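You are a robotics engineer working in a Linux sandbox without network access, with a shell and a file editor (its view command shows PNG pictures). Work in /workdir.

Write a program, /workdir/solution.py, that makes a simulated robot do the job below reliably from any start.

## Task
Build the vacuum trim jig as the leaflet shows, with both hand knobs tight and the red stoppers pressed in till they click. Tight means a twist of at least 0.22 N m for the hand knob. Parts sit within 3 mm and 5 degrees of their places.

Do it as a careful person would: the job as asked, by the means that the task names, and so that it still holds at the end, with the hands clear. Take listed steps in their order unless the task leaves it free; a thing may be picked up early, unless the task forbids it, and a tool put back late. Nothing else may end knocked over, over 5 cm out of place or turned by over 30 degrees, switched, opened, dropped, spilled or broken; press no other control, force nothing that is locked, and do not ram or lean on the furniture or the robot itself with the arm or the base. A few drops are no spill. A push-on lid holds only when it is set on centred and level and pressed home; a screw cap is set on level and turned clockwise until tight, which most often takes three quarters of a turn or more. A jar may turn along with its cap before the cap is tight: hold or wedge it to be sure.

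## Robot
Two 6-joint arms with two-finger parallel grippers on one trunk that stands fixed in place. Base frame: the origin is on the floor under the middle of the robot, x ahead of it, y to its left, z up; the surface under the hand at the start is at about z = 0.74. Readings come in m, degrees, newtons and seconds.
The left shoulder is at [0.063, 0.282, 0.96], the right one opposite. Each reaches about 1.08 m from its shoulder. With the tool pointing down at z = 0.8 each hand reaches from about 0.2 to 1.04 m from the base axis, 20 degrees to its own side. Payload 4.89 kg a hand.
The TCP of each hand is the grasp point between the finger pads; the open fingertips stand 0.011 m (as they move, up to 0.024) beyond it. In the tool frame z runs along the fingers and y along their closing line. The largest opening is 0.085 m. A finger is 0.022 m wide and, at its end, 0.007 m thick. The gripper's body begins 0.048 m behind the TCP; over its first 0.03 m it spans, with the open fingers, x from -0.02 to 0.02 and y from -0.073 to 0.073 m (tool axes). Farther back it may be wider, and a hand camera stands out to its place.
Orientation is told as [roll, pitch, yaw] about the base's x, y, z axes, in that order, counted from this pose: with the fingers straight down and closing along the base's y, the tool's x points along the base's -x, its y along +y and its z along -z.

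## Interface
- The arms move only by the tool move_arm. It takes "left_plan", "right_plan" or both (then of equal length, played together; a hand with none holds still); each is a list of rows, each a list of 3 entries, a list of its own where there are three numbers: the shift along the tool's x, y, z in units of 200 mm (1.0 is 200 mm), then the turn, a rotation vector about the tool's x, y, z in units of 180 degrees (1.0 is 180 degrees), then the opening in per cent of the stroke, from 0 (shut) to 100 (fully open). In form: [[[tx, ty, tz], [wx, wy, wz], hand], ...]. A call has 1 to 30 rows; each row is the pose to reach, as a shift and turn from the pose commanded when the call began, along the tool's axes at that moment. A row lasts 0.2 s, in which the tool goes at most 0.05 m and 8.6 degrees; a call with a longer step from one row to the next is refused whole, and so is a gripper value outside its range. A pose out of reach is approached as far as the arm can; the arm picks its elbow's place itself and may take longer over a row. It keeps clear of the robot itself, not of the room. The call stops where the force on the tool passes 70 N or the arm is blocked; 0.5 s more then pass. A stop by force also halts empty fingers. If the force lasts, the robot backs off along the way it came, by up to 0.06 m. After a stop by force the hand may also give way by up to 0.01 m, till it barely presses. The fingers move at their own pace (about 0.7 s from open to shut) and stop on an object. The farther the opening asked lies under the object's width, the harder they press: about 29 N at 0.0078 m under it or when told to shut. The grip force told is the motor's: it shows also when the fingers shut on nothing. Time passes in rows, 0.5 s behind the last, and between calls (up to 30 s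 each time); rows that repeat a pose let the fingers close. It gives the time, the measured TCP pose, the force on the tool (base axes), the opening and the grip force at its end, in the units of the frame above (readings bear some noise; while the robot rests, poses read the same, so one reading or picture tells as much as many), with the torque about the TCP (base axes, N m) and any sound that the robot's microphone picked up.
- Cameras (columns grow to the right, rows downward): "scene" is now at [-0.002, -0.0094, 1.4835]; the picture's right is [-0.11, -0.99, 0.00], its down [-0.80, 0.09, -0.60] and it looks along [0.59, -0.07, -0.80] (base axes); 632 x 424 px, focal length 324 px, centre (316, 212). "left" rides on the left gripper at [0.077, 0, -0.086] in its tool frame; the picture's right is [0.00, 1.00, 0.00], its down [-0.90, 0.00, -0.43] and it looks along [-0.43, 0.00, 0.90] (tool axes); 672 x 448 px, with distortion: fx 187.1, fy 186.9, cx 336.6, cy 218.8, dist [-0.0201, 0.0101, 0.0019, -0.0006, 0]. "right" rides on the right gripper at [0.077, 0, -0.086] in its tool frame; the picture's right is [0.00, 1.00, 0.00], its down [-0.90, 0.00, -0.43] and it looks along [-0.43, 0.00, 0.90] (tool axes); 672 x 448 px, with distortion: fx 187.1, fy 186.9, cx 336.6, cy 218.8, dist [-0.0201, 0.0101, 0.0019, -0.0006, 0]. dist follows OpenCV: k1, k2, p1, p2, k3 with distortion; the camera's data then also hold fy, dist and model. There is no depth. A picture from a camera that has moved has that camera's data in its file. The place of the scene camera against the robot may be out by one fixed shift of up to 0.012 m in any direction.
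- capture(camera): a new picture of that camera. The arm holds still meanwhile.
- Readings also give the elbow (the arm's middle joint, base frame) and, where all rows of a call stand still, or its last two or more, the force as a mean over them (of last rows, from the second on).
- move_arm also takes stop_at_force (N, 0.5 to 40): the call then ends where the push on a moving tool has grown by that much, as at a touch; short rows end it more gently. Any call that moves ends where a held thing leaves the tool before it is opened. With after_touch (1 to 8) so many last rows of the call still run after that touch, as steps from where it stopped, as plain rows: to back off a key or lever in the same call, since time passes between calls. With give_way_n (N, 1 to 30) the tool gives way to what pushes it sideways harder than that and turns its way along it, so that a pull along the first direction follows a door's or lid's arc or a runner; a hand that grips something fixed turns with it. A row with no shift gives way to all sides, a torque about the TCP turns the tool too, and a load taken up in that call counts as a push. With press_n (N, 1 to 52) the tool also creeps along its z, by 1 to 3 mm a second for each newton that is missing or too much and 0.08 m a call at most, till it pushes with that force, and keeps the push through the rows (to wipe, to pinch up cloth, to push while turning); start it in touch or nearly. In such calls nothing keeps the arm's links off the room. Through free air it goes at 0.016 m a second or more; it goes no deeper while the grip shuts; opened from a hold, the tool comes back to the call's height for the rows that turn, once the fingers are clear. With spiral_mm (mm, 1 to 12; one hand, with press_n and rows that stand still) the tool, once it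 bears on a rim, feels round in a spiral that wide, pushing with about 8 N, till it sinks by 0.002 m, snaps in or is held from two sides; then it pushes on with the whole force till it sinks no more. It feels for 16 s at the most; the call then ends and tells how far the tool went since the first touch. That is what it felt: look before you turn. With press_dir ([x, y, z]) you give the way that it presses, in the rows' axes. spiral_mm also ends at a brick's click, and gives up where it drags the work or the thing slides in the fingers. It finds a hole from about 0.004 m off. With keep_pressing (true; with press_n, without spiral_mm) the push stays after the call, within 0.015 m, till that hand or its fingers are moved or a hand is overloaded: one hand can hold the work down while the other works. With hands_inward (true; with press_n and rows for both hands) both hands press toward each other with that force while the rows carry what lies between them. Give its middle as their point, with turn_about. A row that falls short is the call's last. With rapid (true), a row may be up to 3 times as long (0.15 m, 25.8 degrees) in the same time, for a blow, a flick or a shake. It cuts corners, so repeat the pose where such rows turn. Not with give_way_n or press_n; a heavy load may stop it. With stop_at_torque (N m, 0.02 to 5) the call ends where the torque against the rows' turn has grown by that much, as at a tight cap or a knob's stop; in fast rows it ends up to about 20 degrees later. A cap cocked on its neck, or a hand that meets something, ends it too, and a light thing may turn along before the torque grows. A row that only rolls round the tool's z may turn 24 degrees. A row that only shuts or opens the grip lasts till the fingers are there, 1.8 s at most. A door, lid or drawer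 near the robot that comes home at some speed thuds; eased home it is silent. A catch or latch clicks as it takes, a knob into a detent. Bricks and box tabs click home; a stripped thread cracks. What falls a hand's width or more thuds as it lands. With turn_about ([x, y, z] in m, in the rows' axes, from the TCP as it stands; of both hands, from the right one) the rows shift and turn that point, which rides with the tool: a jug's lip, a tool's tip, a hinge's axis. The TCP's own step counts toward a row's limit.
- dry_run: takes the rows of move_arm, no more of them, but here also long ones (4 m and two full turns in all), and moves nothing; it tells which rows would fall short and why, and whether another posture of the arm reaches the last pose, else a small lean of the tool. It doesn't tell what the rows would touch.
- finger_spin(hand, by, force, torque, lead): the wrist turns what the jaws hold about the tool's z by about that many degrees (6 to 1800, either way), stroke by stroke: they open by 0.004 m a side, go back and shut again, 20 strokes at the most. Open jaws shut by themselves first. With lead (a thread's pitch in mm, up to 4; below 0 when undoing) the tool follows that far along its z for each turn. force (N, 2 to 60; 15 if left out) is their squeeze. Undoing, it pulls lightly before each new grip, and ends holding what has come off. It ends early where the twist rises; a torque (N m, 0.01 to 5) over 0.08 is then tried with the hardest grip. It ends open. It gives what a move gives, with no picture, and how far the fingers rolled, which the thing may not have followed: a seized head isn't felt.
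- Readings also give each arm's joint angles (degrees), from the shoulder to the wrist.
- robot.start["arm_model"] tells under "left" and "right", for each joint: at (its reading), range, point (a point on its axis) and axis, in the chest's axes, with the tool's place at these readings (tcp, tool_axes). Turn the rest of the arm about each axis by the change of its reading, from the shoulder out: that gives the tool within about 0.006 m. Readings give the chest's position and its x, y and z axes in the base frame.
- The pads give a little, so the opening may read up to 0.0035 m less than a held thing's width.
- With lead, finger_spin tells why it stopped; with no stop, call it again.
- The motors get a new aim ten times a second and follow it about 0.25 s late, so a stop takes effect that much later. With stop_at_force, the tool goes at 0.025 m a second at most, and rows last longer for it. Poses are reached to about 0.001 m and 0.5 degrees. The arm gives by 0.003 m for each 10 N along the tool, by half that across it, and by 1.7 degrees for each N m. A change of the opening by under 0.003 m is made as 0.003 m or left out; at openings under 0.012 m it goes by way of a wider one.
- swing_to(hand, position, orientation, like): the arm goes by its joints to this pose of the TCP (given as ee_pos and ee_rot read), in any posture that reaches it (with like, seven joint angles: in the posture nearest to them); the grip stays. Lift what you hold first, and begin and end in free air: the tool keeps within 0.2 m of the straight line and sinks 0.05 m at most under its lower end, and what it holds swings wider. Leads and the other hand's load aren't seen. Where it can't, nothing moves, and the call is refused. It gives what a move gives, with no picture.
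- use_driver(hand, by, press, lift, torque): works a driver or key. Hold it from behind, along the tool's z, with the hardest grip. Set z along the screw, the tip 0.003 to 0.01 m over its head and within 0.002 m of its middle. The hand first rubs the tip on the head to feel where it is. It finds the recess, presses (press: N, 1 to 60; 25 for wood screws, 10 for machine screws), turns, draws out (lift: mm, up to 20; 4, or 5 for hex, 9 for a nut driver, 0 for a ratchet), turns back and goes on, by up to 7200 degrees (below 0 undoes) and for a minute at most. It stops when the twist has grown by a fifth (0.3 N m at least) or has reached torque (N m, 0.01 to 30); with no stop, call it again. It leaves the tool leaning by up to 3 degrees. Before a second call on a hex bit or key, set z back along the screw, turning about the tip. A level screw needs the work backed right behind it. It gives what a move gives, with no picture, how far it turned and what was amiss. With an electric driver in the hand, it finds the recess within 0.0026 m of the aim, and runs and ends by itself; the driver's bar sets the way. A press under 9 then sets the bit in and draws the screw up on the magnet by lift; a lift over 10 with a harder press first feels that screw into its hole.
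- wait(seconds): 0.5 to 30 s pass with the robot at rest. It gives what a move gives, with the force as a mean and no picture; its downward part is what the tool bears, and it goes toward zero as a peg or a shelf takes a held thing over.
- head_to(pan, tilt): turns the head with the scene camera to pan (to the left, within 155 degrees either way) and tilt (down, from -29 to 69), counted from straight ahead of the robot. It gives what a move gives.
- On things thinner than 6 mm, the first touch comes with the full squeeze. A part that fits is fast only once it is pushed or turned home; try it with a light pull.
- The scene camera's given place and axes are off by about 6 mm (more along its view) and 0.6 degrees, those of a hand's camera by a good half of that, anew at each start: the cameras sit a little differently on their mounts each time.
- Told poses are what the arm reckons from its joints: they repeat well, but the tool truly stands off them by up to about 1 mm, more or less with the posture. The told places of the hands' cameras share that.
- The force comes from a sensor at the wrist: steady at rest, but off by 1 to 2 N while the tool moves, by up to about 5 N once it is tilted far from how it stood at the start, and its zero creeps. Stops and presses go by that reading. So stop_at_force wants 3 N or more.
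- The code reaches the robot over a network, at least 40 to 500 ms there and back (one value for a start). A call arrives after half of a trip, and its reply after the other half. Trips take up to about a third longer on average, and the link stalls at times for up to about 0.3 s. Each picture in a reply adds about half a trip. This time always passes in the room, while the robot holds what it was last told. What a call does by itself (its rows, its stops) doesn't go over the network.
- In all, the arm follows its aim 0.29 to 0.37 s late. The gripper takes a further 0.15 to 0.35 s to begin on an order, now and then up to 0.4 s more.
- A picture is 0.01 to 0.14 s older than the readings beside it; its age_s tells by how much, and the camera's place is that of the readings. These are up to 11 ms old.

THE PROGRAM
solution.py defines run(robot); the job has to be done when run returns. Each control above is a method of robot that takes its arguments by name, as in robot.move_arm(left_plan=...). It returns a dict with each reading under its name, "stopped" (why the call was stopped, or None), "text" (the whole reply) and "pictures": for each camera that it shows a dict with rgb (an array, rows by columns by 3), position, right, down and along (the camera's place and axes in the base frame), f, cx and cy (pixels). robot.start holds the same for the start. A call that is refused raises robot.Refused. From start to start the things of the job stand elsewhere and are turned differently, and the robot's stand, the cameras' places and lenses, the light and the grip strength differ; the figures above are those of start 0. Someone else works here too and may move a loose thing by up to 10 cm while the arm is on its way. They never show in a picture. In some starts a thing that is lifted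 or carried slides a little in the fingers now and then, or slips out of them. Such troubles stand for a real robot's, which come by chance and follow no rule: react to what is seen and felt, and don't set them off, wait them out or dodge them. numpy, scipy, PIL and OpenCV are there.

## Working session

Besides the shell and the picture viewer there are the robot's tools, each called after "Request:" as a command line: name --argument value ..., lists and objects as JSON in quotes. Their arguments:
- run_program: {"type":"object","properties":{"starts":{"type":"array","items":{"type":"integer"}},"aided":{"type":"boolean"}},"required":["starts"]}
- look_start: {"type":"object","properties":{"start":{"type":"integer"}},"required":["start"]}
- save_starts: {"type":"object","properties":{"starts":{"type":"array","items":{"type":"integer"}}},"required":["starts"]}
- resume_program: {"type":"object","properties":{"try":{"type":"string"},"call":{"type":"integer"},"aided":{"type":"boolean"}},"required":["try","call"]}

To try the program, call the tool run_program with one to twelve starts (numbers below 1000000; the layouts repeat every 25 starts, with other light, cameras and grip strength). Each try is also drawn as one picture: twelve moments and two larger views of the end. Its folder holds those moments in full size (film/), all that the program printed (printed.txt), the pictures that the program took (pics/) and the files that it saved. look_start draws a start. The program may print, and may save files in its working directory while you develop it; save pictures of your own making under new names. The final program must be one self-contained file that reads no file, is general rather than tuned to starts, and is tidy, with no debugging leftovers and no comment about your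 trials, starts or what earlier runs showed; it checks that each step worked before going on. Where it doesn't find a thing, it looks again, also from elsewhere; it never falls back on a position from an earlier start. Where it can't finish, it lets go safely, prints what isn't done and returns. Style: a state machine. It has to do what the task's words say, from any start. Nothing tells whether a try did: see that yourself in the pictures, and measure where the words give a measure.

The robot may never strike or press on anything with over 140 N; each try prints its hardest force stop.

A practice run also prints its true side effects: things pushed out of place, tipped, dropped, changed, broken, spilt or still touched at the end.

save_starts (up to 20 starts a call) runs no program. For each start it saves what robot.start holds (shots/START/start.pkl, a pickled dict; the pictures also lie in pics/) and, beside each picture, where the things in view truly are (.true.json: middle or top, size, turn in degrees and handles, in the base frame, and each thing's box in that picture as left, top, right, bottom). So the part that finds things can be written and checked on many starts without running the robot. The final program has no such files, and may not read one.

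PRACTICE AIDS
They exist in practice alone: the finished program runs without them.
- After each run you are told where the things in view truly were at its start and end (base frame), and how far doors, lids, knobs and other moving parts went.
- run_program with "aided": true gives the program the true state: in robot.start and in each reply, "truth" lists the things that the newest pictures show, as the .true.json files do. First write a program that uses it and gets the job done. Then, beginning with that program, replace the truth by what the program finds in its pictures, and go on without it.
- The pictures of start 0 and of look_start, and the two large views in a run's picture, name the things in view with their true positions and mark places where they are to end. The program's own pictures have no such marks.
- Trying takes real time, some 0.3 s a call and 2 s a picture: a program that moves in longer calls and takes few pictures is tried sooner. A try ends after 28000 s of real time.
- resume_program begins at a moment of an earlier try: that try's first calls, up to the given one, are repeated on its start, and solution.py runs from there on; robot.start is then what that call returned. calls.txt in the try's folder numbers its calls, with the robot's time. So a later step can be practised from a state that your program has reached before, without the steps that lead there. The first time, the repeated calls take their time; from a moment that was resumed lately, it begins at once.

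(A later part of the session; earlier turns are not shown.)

View /workdir/runs/006_start3/pics/000_scene.png

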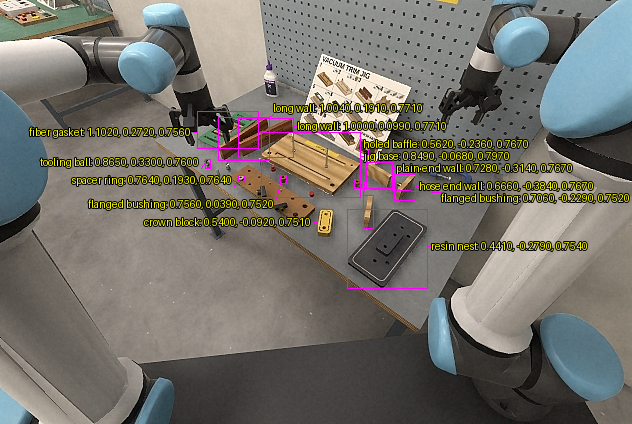

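```bash
cd /workdir; df -h . | tail -1; grep -m1 "passed its limit" runs/004_start10/printed.txt | cut -c100-700; cat > src/a_kin.py <<'E'
import numpy as np
import cv2
from scipy import ndimage
from scipy.spatial.transform import Rotation

TABLE = 0.74
UP = np.array([0.0, 0.0, 1.0])
HANDS = ('left', 'right')


# ---------------------------------------------------------------- poses

def turn(axis, degrees):
    """Rotation matrix about 'x', 'y' or 'z'."""
    c, s = np.cos(np.radians(degrees)), np.sin(np.radians(degrees))
    return np.array({'x': [[1, 0, 0], [0, c, -s], [0, s, c]],
                     'y': [[c, 0, s], [0, 1, 0], [-s, 0, c]],
                     'z': [[c, -s, 0], [s, c, 0], [0, 0, 1]]}[axis], float)


def pose(p=(0, 0, 0), R=None):
    T = np.eye(4)
    T[:3, 3] = p
    if R is not None:
        T[:3, :3] = R
    return T


def flat_pose(x, y, z, yaw):
    return pose((x, y, z), turn('z', yaw))


def inverse(T):
    return pose(-T[:3, :3].T @ T[:3, 3], T[:3, :3].T)


def apply(T, points):
    return np.asarray(points, float) @ T[:3, :3].T + T[:3, 3]


def shifted(T, step):
    return pose(T[:3, 3] + step, T[:3, :3])


def rotvec(R):
    return cv2.Rodrigues(np.ascontiguousarray(R))[0].ravel()


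def from_rotvec(w):
    return cv2.Rodrigues(np.asarray(w, float))[0]


def unit(v):
    v = np.asarray(v, float)
    return v / np.maximum(np.linalg.norm(v, axis=-1, keepdims=True), 1e-12)


def angle_between(a, b):
    return np.degrees(np.arccos(np.clip(np.dot(unit(a), unit(b)), -1, 1)))


def aligning(a, b):
    """The least rotation that takes direction a to direction b."""
    axis = np.cross(a, b)
    if np.linalg.norm(axis) < 1e-9:
        return np.eye(3) if np.dot(a, b) > 0 else turn('x', 180)
    return from_rotvec(unit(axis) * np.radians(angle_between(a, b)))


def yaw_of(T):
    return np.degrees(np.arctan2(T[1, 0], T[0, 0]))


def wrap(degrees):
    return (degrees + 180) % 360 - 180


def gap(A, B):
    """Distance (m) and angle (degrees) between two poses."""
    return (np.linalg.norm(A[:3, 3] - B[:3, 3]),
            np.degrees(np.linalg.norm(rotvec(A[:3, :3].T @ B[:3, :3]))))


# ---------------------------------------------------------------- arm geometry

FINGERS_DOWN = np.diag([-1.0, 1.0, -1.0])
UPPER_ARM, FOREARM, WRIST_SIDE, WRIST_LINK, HAND_LENGTH = 0.425, 0.3922, 0.134, 0.100, 0.242
CAMERA_MOUNT = pose((0.077, 0, -0.086), turn('y', -25.46) @ turn('z', 90))


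class Kinematics:
    """One arm, described by its stance: pan, radius, height, pitch, roll and spin of the tool."""

    def __init__(self, hand, start):
        chest = pose(start['chest position'], np.array(start['chest axes']).T)
        self.shoulder = apply(chest, start['arm_model'][hand]['point'][0])
        self.side = 1 if hand == 'left' else -1

    def stance(self, T):
        wrist = T[:3, 3] - HAND_LENGTH * T[:3, 2] - self.shoulder
        span = np.hypot(wrist[0], wrist[1])
        pan = np.degrees(np.arctan2(wrist[1], wrist[0])
                         + self.side * np.arcsin(WRIST_SIDE / max(span, WRIST_SIDE)))
        back = turn('z', -pan)
        M = back @ T[:3, :3] @ FINGERS_DOWN
        angles = np.degrees([np.arctan2(M[0, 2], M[2, 2]), -np.arcsin(np.clip(M[1, 2], -1, 1)),
                             np.arctan2(M[1, 0], M[1, 1])])
        return np.array([pan, back[0] @ (T[:3, 3] - self.shoulder), T[2, 3], *angles])

    def tool(self, stance):
        pan, radius, height, pitch, roll, spin = stance
        M = turn('y', pitch) @ turn('x', roll) @ turn('z', spin) @ FINGERS_DOWN
        local = (radius, HAND_LENGTH * M[1, 2] - self.side * WRIST_SIDE, height - self.shoulder[2])
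        return pose(self.shoulder + turn('z', pan) @ local, turn('z', pan) @ M)

    def wrist_root(self, stance):
        """Where the forearm ends, in the arm's plane: radius and height from the shoulder."""
        pitch, roll = np.radians(stance[3:5])
        drop = HAND_LENGTH * np.cos(roll)
        return np.array([stance[1] + drop * np.sin(pitch) - WRIST_LINK * np.cos(pitch),
                         stance[2] - self.shoulder[2] + drop * np.cos(pitch) + WRIST_LINK * np.sin(pitch)])

    def slack(self, stance):
        """How much farther the arm could stretch; below zero where the stance is out of reach."""
        root = self.wrist_root(stance)
        if (abs(stance[0]) > 150 or not -50 <= stance[3] <= 62 or abs(stance[4]) > 66
                or abs(stance[5]) > 168 or root[0] < 0.07 or np.hypot(*root) < 0.17):
            return -1.0
        return UPPER_ARM + FOREARM - 0.005 - np.hypot(*root)

    def reaches(self, T):
        return self.slack(self.stance(T)) >= 0
E
cat > src/x2.py <<'E'
import json, time
class Arm:
    def __init__(s,rig,hand):
        s.rig=rig; s.hand=hand; s.kin=Kinematics(hand,rig.reading); s.aim=s.measured(); s.opening=100
    def measured(s):
        r=s.rig.reading
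        return pose(r[s.hand+'_ee_pos'],Rotation.from_euler('xyz',r[s.hand+'_ee_rot'],degrees=True).as_matrix()@FINGERS_DOWN)
    def play(s,poses,**kw):
        for k in range(0,len(poses),30):
            back=inverse(s.aim); rows=[]
            for T in poses[k:k+30]:
                D=back@T; rows.append([(D[:3,3]/0.2).tolist(),(rotvec(D[:3,:3])/np.pi).tolist(),s.opening])
            s.rig.reading=s.rig.robot.move_arm(**{s.hand+'_plan':rows},**kw); s.aim=poses[k:k+30][-1]
            if s.rig.reading['stopped']: print('STOP',s.rig.reading['stopped']); s.aim=s.measured(); return
    def travel(s,T,step=0.09,ang=20):
        a,b=s.kin.stance(s.aim),s.kin.stance(T)
        n=1
        while True:
            u=np.arange(n+1)/n; u=u*u*(3-2*u)
            P=[s.kin.tool(a+(b-a)*t) for t in u]
            g=np.array([gap(P[i],P[i+1]) for i in range(n)])
            if g[:,0].max()<=step and g[:,1].max()<=ang: break
            n+=1
        t=time.time();c=s.rig.reading['clock']
        s.play(P[1:]+[T],rapid=True)
        D=inverse(T)@s.measured()
        print('travel',s.hand,b.round(2),n,'err',(D[:3,3]*1e3).round(1),np.degrees(rotvec(D[:3,:3])).round(2),'sim %.1f real %.1f'%(s.rig.reading['clock']-c,time.time()-t))
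class Rig:
    def __init__(s,robot):
        s.robot=robot; s.reading=robot.start; s.arms={h:Arm(s,h) for h in HANDS}; s.log=[]
    def cap(s,c,tag):
        t=time.time()
        r=s.robot.capture(camera=c); p=r['pictures'][c]
        if c!='scene':
            D=inverse(s.arms[c].aim@CAMERA_MOUNT)@pose(p['position'],np.array([p['right'],p['down'],p['along']]).T)
            print('  cap',tag,(D[:3,3]*1e3).round(1),np.degrees(rotvec(D[:3,:3])).round(2),p['age_s'],'real %.1f'%(time.time()-t), [k for k in r if 'ee_' in k])
        s.log.append(dict(tag=tag,cam=c,pic=p,truth=r.get('truth'),aim=None if c=='scene' else s.arms[c].aim))
def view_pose(arm,Q,height,lean,spin):
    d=Q-arm.kin.shoulder; pan=np.degrees(np.arctan2(d[1],d[0]))+arm.kin.side*9
    R=turn('z',pan)@turn('y',-lean)@turn('z',spin)@FINGERS_DOWN
    ray=R@unit([-0.1,0,1]); off=R@CAMERA_MOUNT[:3,3]
    t=(height+off[2]-Q[2])/-ray[2]
    return pose(Q-t*ray-off,R)
def run(robot):
    import pickle
    t0=time.time()
    rig=Rig(robot)
    b=[t for t in robot.start['truth'] if t['name']=='jig base'][0]
    yaw=b['yaw'] if b['yaw']<0 else b['yaw']-180
    B=flat_pose(*b['centre'][:2],TABLE,yaw)
    def park(h):
        a=rig.arms[h]; a.travel(a.kin.tool([a.kin.side*55,0.42,1.05,0,0,0]))
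    for h in HANDS: park(h)
    rig.cap('scene','scene')
    st=[]
    for i,x in enumerate(np.linspace(-0.39,0.39,7)):
        for y in [-0.2,-0.04,0.13][::1 if i%2 else -1]: st.append(apply(B,[x,y,0]))
    dist=lambda h,Q:np.linalg.norm((Q-rig.arms[h].kin.shoulder)[:2])
    use=[h for h in HANDS if dist(h,B[:3,3])<0.97]
    for h in use:
        a=rig.arms[h]
        mine=[Q for Q in st if min(use,key=lambda g:dist(g,Q))==h]
        if h=='right': mine=mine[::-1]
        first=True
        def look(Q,tag,spins):
            now=a.kin.stance(a.aim); best=None
            for lean in (0,10,20,30,38):
                for spin in spins:
                    T=view_pose(a,Q,0.89,lean,spin); s=a.kin.stance(T)
                    rel=apply(inverse(B),[T[:3,3],(T@CAMERA_MOUNT)[:3,3]])
                    if a.kin.slack(s)<0 or rel[0,1]>0.2 or rel[1,1]>0.26: continue
                    c=lean+abs(s[5]-now[5])*0.06
                    if best is None or c<best[0]: best=(c,T)
            if best is None: print('no view',Q); return
            a.travel(best[1]); rig.cap(h,tag)
        for Q in mine: look(Q,'survey',range(-150,151,30))
        spins=[-120,0,120] if a.kin.stance(a.aim)[5]<0 else [120,0,-120]
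        for sp in spins: look(B[:3,3],'calib',[sp])
        if h=='left':
            T=B@pose((0.08,0.0,0.25),turn('z',90)@turn('y',-30)@FINGERS_DOWN)
            if a.kin.reaches(T): a.travel(T); rig.cap(h,'leaflet')
        park(h)
    pickle.dump(dict(start={k:v for k,v in robot.start.items() if k!='pictures'},log=rig.log),open('survey.pkl','wb'))
    print('total real',time.time()-t0)
E
cat src/a_kin.py src/x2.py > solution.py; python3 - <<'E'
import sys,pickle; sys.path.insert(0,'/workdir')
from solution import *
for s in (0,1,4):
  d=pickle.load(open(f'/workdir/shots/{s}/start.pkl','rb'))
  for h in HANDS:
    k=Kinematics(h,d); T=pose(d[h+'_ee_pos'],Rotation.from_euler('xyz',d[h+'_ee_rot'],degrees=True).as_matrix()@FINGERS_DOWN)
    c=k.stance(T); r=np.hypot(*k.wrist_root(c)); el=180-np.degrees(np.arccos((UPPER_ARM**2+FOREARM**2-r*r)/(2*UPPER_ARM*FOREARM)))
    print(c.round(3),d[h+'_joint angles'],round(el,1),gap(T,k.tool(c)))
    p=d['pictures'][h]; C=pose(p['position'],np.array([p['right'],p['down'],p['along']]).T); print(gap(T@CAMERA_MOUNT,C))
c=np.array([20,.6,.9,-20,30,100]);print(k.stance(k.tool(c)))
E
```

```text
/dev/vda        252G  1.6G   80G   2% /
ped in row 2 (left hand): the force on the tool passed its limit at 108 N (the readings are from after the stop); the commanded pose is now the measured one [] clock 13.5 real 1.1
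[ 1.161  0.656  0.986 -0.1   -0.002 -1.161] [-1.2, 25.2, 0.0, 82.1, 107.4, 90.0, -1.2] 82.1 (np.float64(0.0), np.float64(0.0))
(np.float64(0.00028388423852475575), np.float64(0.059243160491054804))
[-6.924  0.485  0.993  0.    -0.     6.924] [-6.9, 3.1, 0.0, 109.4, 112.5, 90.0, -6.9] 109.4 (np.float64(0.0), np.float64(0.0))
(np.float64(0.00037416573867735293), np.float64(0.06287507027417247))
[ 36.214   0.326   1.068   0.     -0.    -36.214] [-36.2, -22.7, 0.0, 118.8, 96.1, 90.0, -36.2] 118.8 (np.float64(0.0), np.float64(0.0))
(np.float64(0.00045825756949554567), np.float64(0.08005350113689197))
[ 30.262   0.657   1.006   0.     -0.    -30.262] [30.2, 24.6, 0.0, 79.9, 104.5, 90.0, 30.2] 79.8 (np.float64(1.1188630228279524e-16), np.float64(0.0))
(np.float64(0.0005196152422706193), np.float64(0.0975182996450184))
[ 72.701   0.543   1.061   0.     -0.    -72.701] [-72.7, 8.0, 0.0, 93.4, 101.4, 90.0, -72.7] 93.5 (np.float64(5.551115123125783e-17), np.float64(0.0))
(np.float64(0.0005477225575051159), np.float64(0.11776505610671278))
[ 35.889   0.605   1.014   0.059  -0.081 -35.989] [35.9, 17.7, 0.0, 88.5, 106.1, 90.0, 36.0] 88.5 (np.float64(8.886119947416683e-17), np.float64(0.0))
(np.float64(0.0010690742243572994), np.float64(0.12755042315088047))
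[ 20.    0.6   0.9 -20.   30.  100. ]
```

Request:
run_program --starts '[0,16]' --aided true

```text
start 0: the program ran to its end; ended at 72 s after 61 calls; force stops 0; side effects: none; picture: runs/007_start0/film.png
truly, at the start (base frame, m): jig base middle [0.815, 0.033, 0.797], turned -135.0 degrees; long wall middle [1.017, 0.231, 0.771], turned 130.0 degrees; long wall middle [0.97, 0.194, 0.771], turned 131.0 degrees; plain end wall middle [0.705, -0.23, 0.767], turned -81.0 degrees; holed baffle middle [0.656, -0.186, 0.767], turned 143.0 degrees; hose end wall middle [0.809, -0.329, 0.767], turned 124.0 degrees; fiber gasket middle [1.074, 0.363, 0.756], turned -48.0 degrees; resin nest middle [0.451, -0.245, 0.754], turned 109.0 degrees; crown block middle [0.513, -0.05, 0.751], turned -132.0 degrees; dowel pin middle [0.69, 0.244, 0.757], turned -81.0 degrees; spacer ring middle [0.783, 0.273, 0.764], turned -126.0 degrees; tooling ball middle [0.545, 0.017, 0.748], turned 130.0 degrees; flanged bushing middle [0.562, 0.107, 0.752], turned 157.0 degrees; dowel pin middle [0.815, 0.312, 0.757], turned -36.0 degrees; spacer ring middle [0.833, 0.246, 0.764], turned -132.0 degrees; tooling ball middle [0.501, 0.046, 0.76], turned -36.0 degrees
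truly, at the end (base frame, m): jig base middle [0.815, 0.033, 0.797], turned -135.0 degrees; long wall middle [1.017, 0.231, 0.771], turned 130.0 degrees; long wall middle [0.97, 0.194, 0.771], turned 131.0 degrees; plain end wall middle [0.705, -0.23, 0.767], turned -81.0 degrees; holed baffle middle [0.656, -0.186, 0.767], turned 143.0 degrees; hose end wall middle [0.809, -0.329, 0.767], turned 124.0 degrees; fiber gasket middle [1.074, 0.363, 0.756], turned -48.0 degrees; resin nest middle [0.451, -0.245, 0.754], turned 109.0 degrees; crown block middle [0.513, -0.05, 0.751], turned -132.0 degrees; dowel pin middle [0.69, 0.244, 0.757], turned -81.0 degrees; spacer ring middle [0.783, 0.273, 0.764], turned -126.0 degrees; tooling ball middle [0.545, 0.017, 0.748], turned 130.0 degrees; flanged bushing middle [0.562, 0.107, 0.752], turned 157.0 degrees; dowel pin middle [0.815, 0.312, 0.757], turned -36.0 degrees; spacer ring middle [0.833, 0.246, 0.764], turned -132.0 degrees; tooling ball middle [0.501, 0.046, 0.76], turned -36.0 degrees
] [ 0.1  0.2 -0. ] sim 2.7 real 1.7
  cap leaflet [0.3 1.2 0. ] [ 0.2  -0.13 -0.05] 0.042 real 0.9 []
travel left [55.    0.42  1.05  0.   -0.   -0.  ] 15 err [0.2 0.4 0.7] [-0.   0.1  0.2] sim 4.1 real 3.2
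travel right [27.38  0.5   0.89  0.   -0.    6.93] 12 err [-0.2  0.4  1.1] [ 0.2  -0.1   0.01] sim 3.3 real 3.0
  cap survey [0.7 0.  0.2] [-0.04 -0.18 -0.06] 0.026 real 1.0 []
travel right [ 9.49  0.53  0.89  0.   -0.    6.01] 2 err [-0.  -0.2  0.5] [0.  0.  0.1] sim 1.6 real 1.4
  cap survey [-0.2 -0.3 -0.6] [ 0.05 -0.08  0.04] 0.052 real 1.1 []
travel right [-4.53  0.62  0.89  0.   -0.    4.03] 3 err [ 0.3 -0.2  0.6] [-0.   0.1  0. ] sim 1.9 real 1.8
  cap survey [-0.4 -0.1 -0.6] [ 0.15 -0.07 -0.01] 0.021 real 1.0 []
travel right [ 3.88  0.73  0.89  0.   -0.    2.09] 2 err [0.2 0.7 0.1] [-0.    0.1   0.17] sim 1.6 real 1.4
  cap survey [ 0.7  0.  -0.3] [ 0.14 -0.07  0.19] 0.024 real 0.9 []
travel right [16.5   0.66  0.89  0.   -0.    3.21] 3 err [0.1 0.1 0.2] [-0.1  -0.    0.11] sim 1.9 real 1.1
  cap survey [ 0.5 -0.2 -0.6] [0.01 0.02 0.14] 0.037 real 1.1 []
travel right [31.    0.63  0.89  0.   -0.    3.68] 2 err [ 0.3 -0.1  0.5] [ 0.1  -0.1  -0.02] sim 1.6 real 1.1
  cap survey [ 0.2 -0.5 -0.6] [-0.03 -0.13 -0.02] 0.04 real 0.9 []
travel right [21.25  0.79  0.89  0.   -0.    1.27] 4 err [-0.  -0.1  0.6] [-0.1  -0.1   0.12] sim 1.9 real 1.3
  cap survey [ 0.4 -0.3 -0. ] [-0.09  0.03  0.09] 0.036 real 0.9 []
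travel right [10.04  0.84  0.89  0.   -0.    0.58] 3 err [-0.   0.1  0.3] [-0.1   0.2  -0.18] sim 1.8 real 1.1
  cap survey [-0.1  0.3 -0.6] [ 0.18  0.12 -0.1 ] 0.028 real 1.0 []
travel right [ 17.72   0.89   0.89   0.    -0.   116.37] 10 err [ 0.3  0.5 -0.2] [ 0.    0.3  -0.11] sim 3.1 real 2.6
  cap survey [ 0.3  1.2 -0.9] [ 0.23  0.05 -0.06] 0.035 real 0.9 []
travel right [ 25.34   0.85   0.89   0.    -0.   116.62] 2 err [-0.   0.4  0.4] [-0.1   0.   -0.04] sim 1.7 real 1.0
  cap calib [ 0.6  0.6 -0.5] [-0.03  0.16  0.01] 0.021 real 1.0 []
travel right [ 22.21   0.9    0.89 -10.    -0.04  -0.25] 9 err [0.6 0.4 0.1] [0.21 0.2  0.06] sim 2.9 real 2.2
  cap calib [ 0.7  0.2 -1. ] [ 0.21 -0.23 -0.06] 0.028 real 1.1 []
travel right [  19.07    0.84    0.89    0.     -0.   -117.11] 9 err [ 0.1 -0.   0.6] [-0.2  -0.    0.06] sim 2.9 real 2.4
  cap calib [-0.6  0.4  0.2] [-0.02  0.11  0.14] 0.044 real 1.0 []
travel right [-55.     0.42   1.05   0.    -0.     0.  ] 15 err [ 0.2 -0.2  0.3] [ 0.2 -0.1  0.1] sim 4.1 real 2.7
total real 89.20037984848022

start 16: the program ran to its end; ended at 83 s after 61 calls; force stops 0; side effects: none; picture: runs/007_start16/film.png
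truly, at the start (base frame, m): jig base middle [0.851, -0.073, 0.797], turned -135.0 degrees; long wall middle [1.027, 0.159, 0.771], turned -50.0 degrees; long wall middle [0.976, 0.123, 0.771], turned -45.0 degrees; plain end wall middle [0.718, -0.385, 0.767], turned -44.0 degrees; holed baffle middle [0.851, -0.273, 0.767], turned -20.0 degrees; hose end wall middle [0.628, -0.202, 0.767], turned -133.0 degrees; fiber gasket middle [1.059, 0.281, 0.756], turned -47.0 degrees; resin nest middle [0.553, -0.385, 0.754], turned -133.0 degrees; crown block middle [0.543, -0.133, 0.751], turned -133.0 degrees; dowel pin middle [0.847, 0.223, 0.757], turned 75.0 degrees; spacer ring middle [0.712, 0.145, 0.745], turned 83.0 degrees; tooling ball middle [0.932, 0.124, 0.76], turned -31.0 degrees; flanged bushing middle [0.699, -0.259, 0.752], turned 41.0 degrees; dowel pin middle [1.03, -0.082, 0.757], turned 86.0 degrees; spacer ring middle [0.643, -0.055, 0.764], turned -140.0 degrees; tooling ball middle [0.698, -0.069, 0.756], turned -129.0 degrees
truly, at the end (base frame, m): jig base middle [0.851, -0.073, 0.797], turned -135.0 degrees; long wall middle [1.027, 0.159, 0.771], turned -50.0 degrees; long wall middle [0.976, 0.123, 0.771], turned -45.0 degrees; plain end wall middle [0.718, -0.385, 0.767], turned -44.0 degrees; holed baffle middle [0.851, -0.273, 0.767], turned -20.0 degrees; hose end wall middle [0.628, -0.202, 0.767], turned -133.0 degrees; fiber gasket middle [1.059, 0.281, 0.756], turned -47.0 degrees; resin nest middle [0.553, -0.385, 0.754], turned -133.0 degrees; crown block middle [0.543, -0.133, 0.751], turned -133.0 degrees; spacer ring middle [0.712, 0.145, 0.745], turned 83.0 degrees; tooling ball middle [0.932, 0.124, 0.76], turned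 -31.0 degrees; flanged bushing middle [0.699, -0.259, 0.752], turned 41.0 degrees; dowel pin middle [1.03, -0.082, 0.757], turned 86.0 degrees; spacer ring middle [0.643, -0.055, 0.764], turned -140.0 degrees; tooling ball middle [0.698, -0.069, 0.756], turned -129.0 degrees; flanged bushing middle [0.493, -0.102, 0.752], turned -65.0 degrees
ght [-14.38   0.65   0.89   0.    -0.     3.43] 3 err [-0.1  0.3 -0.2] [ 0.    0.   -0.04] sim 2.1 real 1.9
  cap survey [ 0.3  0.4 -0. ] [-0.03  0.02 -0.02] 0.026 real 1.1 []
travel right [-5.02  0.74  0.89  0.   -0.    1.85] 2 err [0.1 0.4 0.4] [-0.    0.1   0.13] sim 1.8 real 1.4
  cap survey [ 1.3  0.7 -0.3] [-0.03 -0.03  0.23] 0.031 real 1.1 []
travel right [ 5.92  0.65  0.89  0.   -0.    3.39] 3 err [ 0.3  0.2 -0.3] [-0.1  -0.    0.21] sim 2.0 real 1.4
  cap survey [ 0.2  0.8 -0.5] [0.01 0.01 0.3 ] 0.044 real 1.0 []
travel right [19.7   0.59  0.89  0.   -0.    4.49] 2 err [0.4 0.4 0.5] [ 0.   -0.1   0.19] sim 1.9 real 1.4
  cap survey [ 0.7  0.4 -0.1] [-0.09 -0.08  0.2 ] 0.038 real 1.1 []
travel right [24.3   0.72  0.89  0.   -0.    2.12] 2 err [-0.4  0.7  0.6] [0.1  0.   0.22] sim 1.9 real 1.4
  cap survey [0.5 0.5 0. ] [-0.15 -0.13  0.28] 0.052 real 1.1 []
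travel right [12.42  0.77  0.89  0.   -0.    1.49] 2 err [-0.2 -0.6  0.1] [ 0.    0.1  -0.09] sim 1.7 real 1.2
  cap survey [ 0.1  0.3 -0.6] [-0.02 -0.03 -0.16] 0.04 real 1.2 []
travel right [ 2.15  0.85  0.89  0.   -0.    0.52] 3 err [-0.1  1.  -0.1] [-0.2   0.   -0.04] sim 2.9 real 1.6
  cap survey [ 0.8  0.8 -0.3] [-0.04  0.2   0.15] 0.026 real 1.0 []
travel right [ 10.74   0.89   0.89   0.    -0.   116.38] 10 err [-0.1 -0.7  0.1] [-0.    0.3   0.12] sim 4.2 real 2.8
  cap survey [-1.   0.8 -0.4] [ 0.25 -0.07  0.12] 0.026 real 1.4 []
travel right [ 20.38   0.82   0.89   0.    -0.   116.83] 2 err [-0.6  0.3  0.7] [-0.2   0.1   0.21] sim 2.0 real 1.4
  cap survey [ 0.1  0.1 -0.2] [0.04 0.07 0.29] 0.043 real 1.2 []
travel right [ 15.4    0.95   0.89 -19.94  -1.64 115.49] 2 err [-0.1 -0.1  0.1] [-0.17  0.02 -0.13] sim 1.9 real 1.5
  cap survey [-0.9  0.1 -0. ] [-0.01  0.21 -0.  ] 0.04 real 1.1 []
travel right [ 17.96   0.84   0.89   0.    -0.   116.73] 2 err [-0.8 -0.3 -0.1] [ 0.1   0.2  -0.01] sim 1.8 real 1.0
  cap calib [-0.4  0.8 -0.3] [ 0.07 -0.09  0.07] 0.031 real 1.2 []
travel right [ 1.477e+01  8.800e-01  8.900e-01 -1.000e+01 -1.000e-02 -8.000e-02] 9 err [-0.1  0.1  0.3] [-0.2   0.1  -0.01] sim 3.2 real 2.1
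  cap calib [-0.2  1.  -0. ] [0.06 0.19 0.09] 0.045 real 1.0 []
travel right [  11.55    0.82    0.89    0.     -0.   -116.86] 9 err [ 0.1  0.2 -0.2] [0.   0.   0.09] sim 3.2 real 2.2
  cap calib [ 0.1  0.4 -0.8] [ 0.03 -0.02  0.07] 0.043 real 1.1 []
travel right [-55.     0.42   1.05   0.    -0.     0.  ] 14 err [ 0.6  0.8 -0.4] [0. 0. 0.] sim 4.2 real 3.4
total real 96.35229516029358
```

```bash
cd /workdir; ls runs; cat runs/*_start16/printed.txt | cut -c1-170 | head -70
```

```text
002_start1
004_start10
005_start10
006_start3
007_start0
007_start16
travel left [55.    0.42  1.05  0.   -0.   -0.  ] 11 err [0.8 0.6 0.4] [0.1 0.2 0.1] sim 3.1 real 2.9
travel right [-55.     0.42   1.05   0.    -0.     0.  ] 8 err [-0.1 -0.   0. ] [-0.   0.1  0.1] sim 2.7 real 2.2
travel left [ -10.96    1.03    0.89  -37.89    3.09 -146.04] 17 err [-0.6 -0.2  0.2] [ 0.05 -0.05 -0.21] sim 4.8 real 3.7
  cap survey [-1.1  0.1 -0.1] [-0.05  0.11 -0.16] 0.05 real 1.2 []
travel left [  -5.06    0.95    0.89  -19.96    1.28 -146.48] 2 err [ 0.2 -1.1 -0.4] [-0.01  0.11 -0.21] sim 1.8 real 1.4
  cap survey [-1.4  0.4 -1. ] [ 0.04 -0.01 -0.07] 0.041 real 1.3 []
travel left [   1.84    0.88    0.89    0.     -0.   -147.51] 2 err [-0.5 -1.   0.1] [-0.1   0.   -0.08] sim 1.9 real 1.4
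  cap survey [-0.8  0.3  0.5] [-0.05 -0.    0.02] 0.045 real 1.3 []
travel left [  -4.22    0.8     0.89    0.     -0.   -148.15] 2 err [-0.4 -0.1  0.7] [-0.1   0.1  -0.07] sim 2.0 real 1.5
  cap survey [-1.   0.4 -0.1] [ 0.1   0.08 -0.02] 0.039 real 1.2 []
travel left [ -10.61    0.91    0.89   -9.99    0.54 -146.96] 2 err [-0.2 -0.9  0.1] [-0.07  0.05  0.06] sim 1.8 real 1.5
  cap survey [-1.3  0.4 -0.3] [0.02 0.08 0.13] 0.043 real 1.2 []
travel left [ -16.09    1.      0.89  -29.92    2.24 -146.11] 2 err [-0.4 -0.2 -0.2] [ 0.05 -0.03 -0.11] sim 2.0 real 1.5
  cap survey [-0.8  0.3 -0.1] [-0.07  0.   -0.16] 0.03 real 0.9 []
travel left [ -17.08    0.88    0.89    0.     -0.   -147.49] 2 err [ 0.5 -0.1  0. ] [ 0.    0.1  -0.26] sim 1.9 real 1.3
  cap survey [-0.8  0.9 -0.6] [ 0.02  0.08 -0.17] 0.041 real 1.1 []
travel left [ -11.52    0.73    0.89    0.     -0.   -148.78] 2 err [-0.4 -0.3  0. ] [ 0.   0.  -0.2] sim 2.0 real 1.6
  cap survey [-0.4  0.2  0.3] [-0.08  0.01 -0.08] 0.027 real 1.3 []
travel left [ -20.11    0.68    0.89    0.     -0.   -149.31] 2 err [-0.6  0.1 -0.6] [-0.    0.1   0.08] sim 1.8 real 1.4
  cap survey [-0.5  0.7 -0.4] [-0.04 -0.01  0.07] 0.048 real 1.1 []
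travel left [ -26.89    0.88    0.89   -9.98    0.69 -116.1 ] 4 err [ 0.4 -0.   0.6] [-0.01 -0.07 -0.07] sim 2.3 real 1.8
  cap calib [-0.4 -0.4 -0.1] [-0.09  0.08  0.04] 0.051 real 1.1 []
travel left [-23.73   0.93   0.89 -20.     0.27   0.75] 9 err [ 0.1  0.3 -0.5] [ 0.05 -0.1  -0.13] sim 3.1 real 2.5
  cap calib [ 0.7 -0.1 -0.4] [-0.14 -0.02 -0.07] 0.022 real 1.8 []
travel left [-20.72   0.89   0.89   0.    -0.   117.78] 10 err [-0.4 -0.  -0.7] [ 0.2   0.2  -0.03] sim 3.4 real 2.9
  cap calib [ 0.1  1.6 -0.3] [ 0.14 -0.19 -0.02] 0.032 real 1.2 []
travel left [-25.9    0.9    0.99 -28.61  -9.42 -16.7 ] 11 err [ 0.1  0.1 -0.2] [-0.05 -0.2  -0.09] sim 3.6 real 2.8
  cap leaflet [ 0.  -0.1 -0.2] [-0.2   0.05 -0.08] 0.051 real 1.1 []
travel left [55.    0.42  1.05  0.   -0.   -0.  ] 18 err [0.8 0.1 0.3] [ 0.2 -0.  -0.2] sim 5.0 real 3.6
travel right [12.55  0.46  0.89  0.   -0.    8.1 ] 10 err [-0.1  0.6 -0.2] [ 0.2   0.2  -0.05] sim 3.1 real 2.8
  cap survey [ 0.5  1.3 -0.6] [ 0.15 -0.1  -0.07] 0.049 real 1.0 []
travel right [-3.41  0.53  0.89  0.   -0.    5.98] 2 err [0.1 0.  0.8] [ 0.    0.   -0.14] sim 1.8 real 1.4
  cap survey [-0.4  0.5  0.2] [-0.06 -0.04 -0.07] 0.043 real 1.0 []
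travel right [-14.38   0.65   0.89   0.    -0.     3.43] 3 err [-0.1  0.3 -0.2] [ 0.    0.   -0.04] sim 2.1 real 1.9
  cap survey [ 0.3  0.4 -0. ] [-0.03  0.02 -0.02] 0.026 real 1.1 []
travel right [-5.02  0.74  0.89  0.   -0.    1.85] 2 err [0.1 0.4 0.4] [-0.    0.1   0.13] sim 1.8 real 1.4
  cap survey [ 1.3  0.7 -0.3] [-0.03 -0.03  0.23] 0.031 real 1.1 []
travel right [ 5.92  0.65  0.89  0.   -0.    3.39] 3 err [ 0.3  0.2 -0.3] [-0.1  -0.    0.21] sim 2.0 real 1.4
  cap survey [ 0.2  0.8 -0.5] [0.01 0.01 0.3 ] 0.044 real 1.0 []
travel right [19.7   0.59  0.89  0.   -0.    4.49] 2 err [0.4 0.4 0.5] [ 0.   -0.1   0.19] sim 1.9 real 1.4
  cap survey [ 0.7  0.4 -0.1] [-0.09 -0.08  0.2 ] 0.038 real 1.1 []
travel right [24.3   0.72  0.89  0.   -0.    2.12] 2 err [-0.4  0.7  0.6] [0.1  0.   0.22] sim 1.9 real 1.4
  cap survey [0.5 0.5 0. ] [-0.15 -0.13  0.28] 0.052 real 1.1 []
travel right [12.42  0.77  0.89  0.   -0.    1.49] 2 err [-0.2 -0.6  0.1] [ 0.    0.1  -0.09] sim 1.7 real 1.2
  cap survey [ 0.1  0.3 -0.6] [-0.02 -0.03 -0.16] 0.04 real 1.2 []
travel right [ 2.15  0.85  0.89  0.   -0.    0.52] 3 err [-0.1  1.  -0.1] [-0.2   0.   -0.04] sim 2.9 real 1.6
  cap survey [ 0.8  0.8 -0.3] [-0.04  0.2   0.15] 0.026 real 1.0 []
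travel right [ 10.74   0.89   0.89   0.    -0.   116.38] 10 err [-0.1 -0.7  0.1] [-0.    0.3   0.12] sim 4.2 real 2.8
  cap survey [-1.   0.8 -0.4] [ 0.25 -0.07  0.12] 0.026 real 1.4 []
travel right [ 20.38   0.82   0.89   0.    -0.   116.83] 2 err [-0.6  0.3  0.7] [-0.2   0.1   0.21] sim 2.0 real 1.4
  cap survey [ 0.1  0.1 -0.2] [0.04 0.07 0.29] 0.043 real 1.2 []
travel right [ 15.4    0.95   0.89 -19.94  -1.64 115.49] 2 err [-0.1 -0.1  0.1] [-0.17  0.02 -0.13] sim 1.9 real 1.5
  cap survey [-0.9  0.1 -0. ] [-0.01  0.21 -0.  ] 0.04 real 1.1 []
travel right [ 17.96   0.84   0.89   0.    -0.   116.73] 2 err [-0.8 -0.3 -0.1] [ 0.1   0.2  -0.01] sim 1.8 real 1.0
  cap calib [-0.4  0.8 -0.3] [ 0.07 -0.09  0.07] 0.031 real 1.2 []
travel right [ 1.477e+01  8.800e-01  8.900e-01 -1.000e+01 -1.000e-02 -8.000e-02] 9 err [-0.1  0.1  0.3] [-0.2   0.1  -0.01] sim 3.2 real 2.1
  cap calib [-0.2  1.  -0. ] [0.06 0.19 0.09] 0.045 real 1.0 []
travel right [  11.55    0.82    0.89    0.     -0.   -116.86] 9 err [ 0.1  0.2 -0.2] [0.   0.   0.09] sim 3.2 real 2.2
  cap calib [ 0.1  0.4 -0.8] [ 0.03 -0.02  0.07] 0.043 real 1.1 []
travel right [-55.     0.42   1.05   0.    -0.     0.  ] 14 err [ 0.6  0.8 -0.4] [0. 0. 0.] sim 4.2 real 3.4
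total real 96.35229516029358
```

```bash
cd /workdir; sed -i "s/^import json, time$/import json, time, builtins\n_log=open('log.txt','w')\ndef print(*a): builtins.print(*a,file=_log,flush=True)/" src/x2.py; cat src/a_kin.py src/x2.py > solution.py
```

```text
(no output)
```

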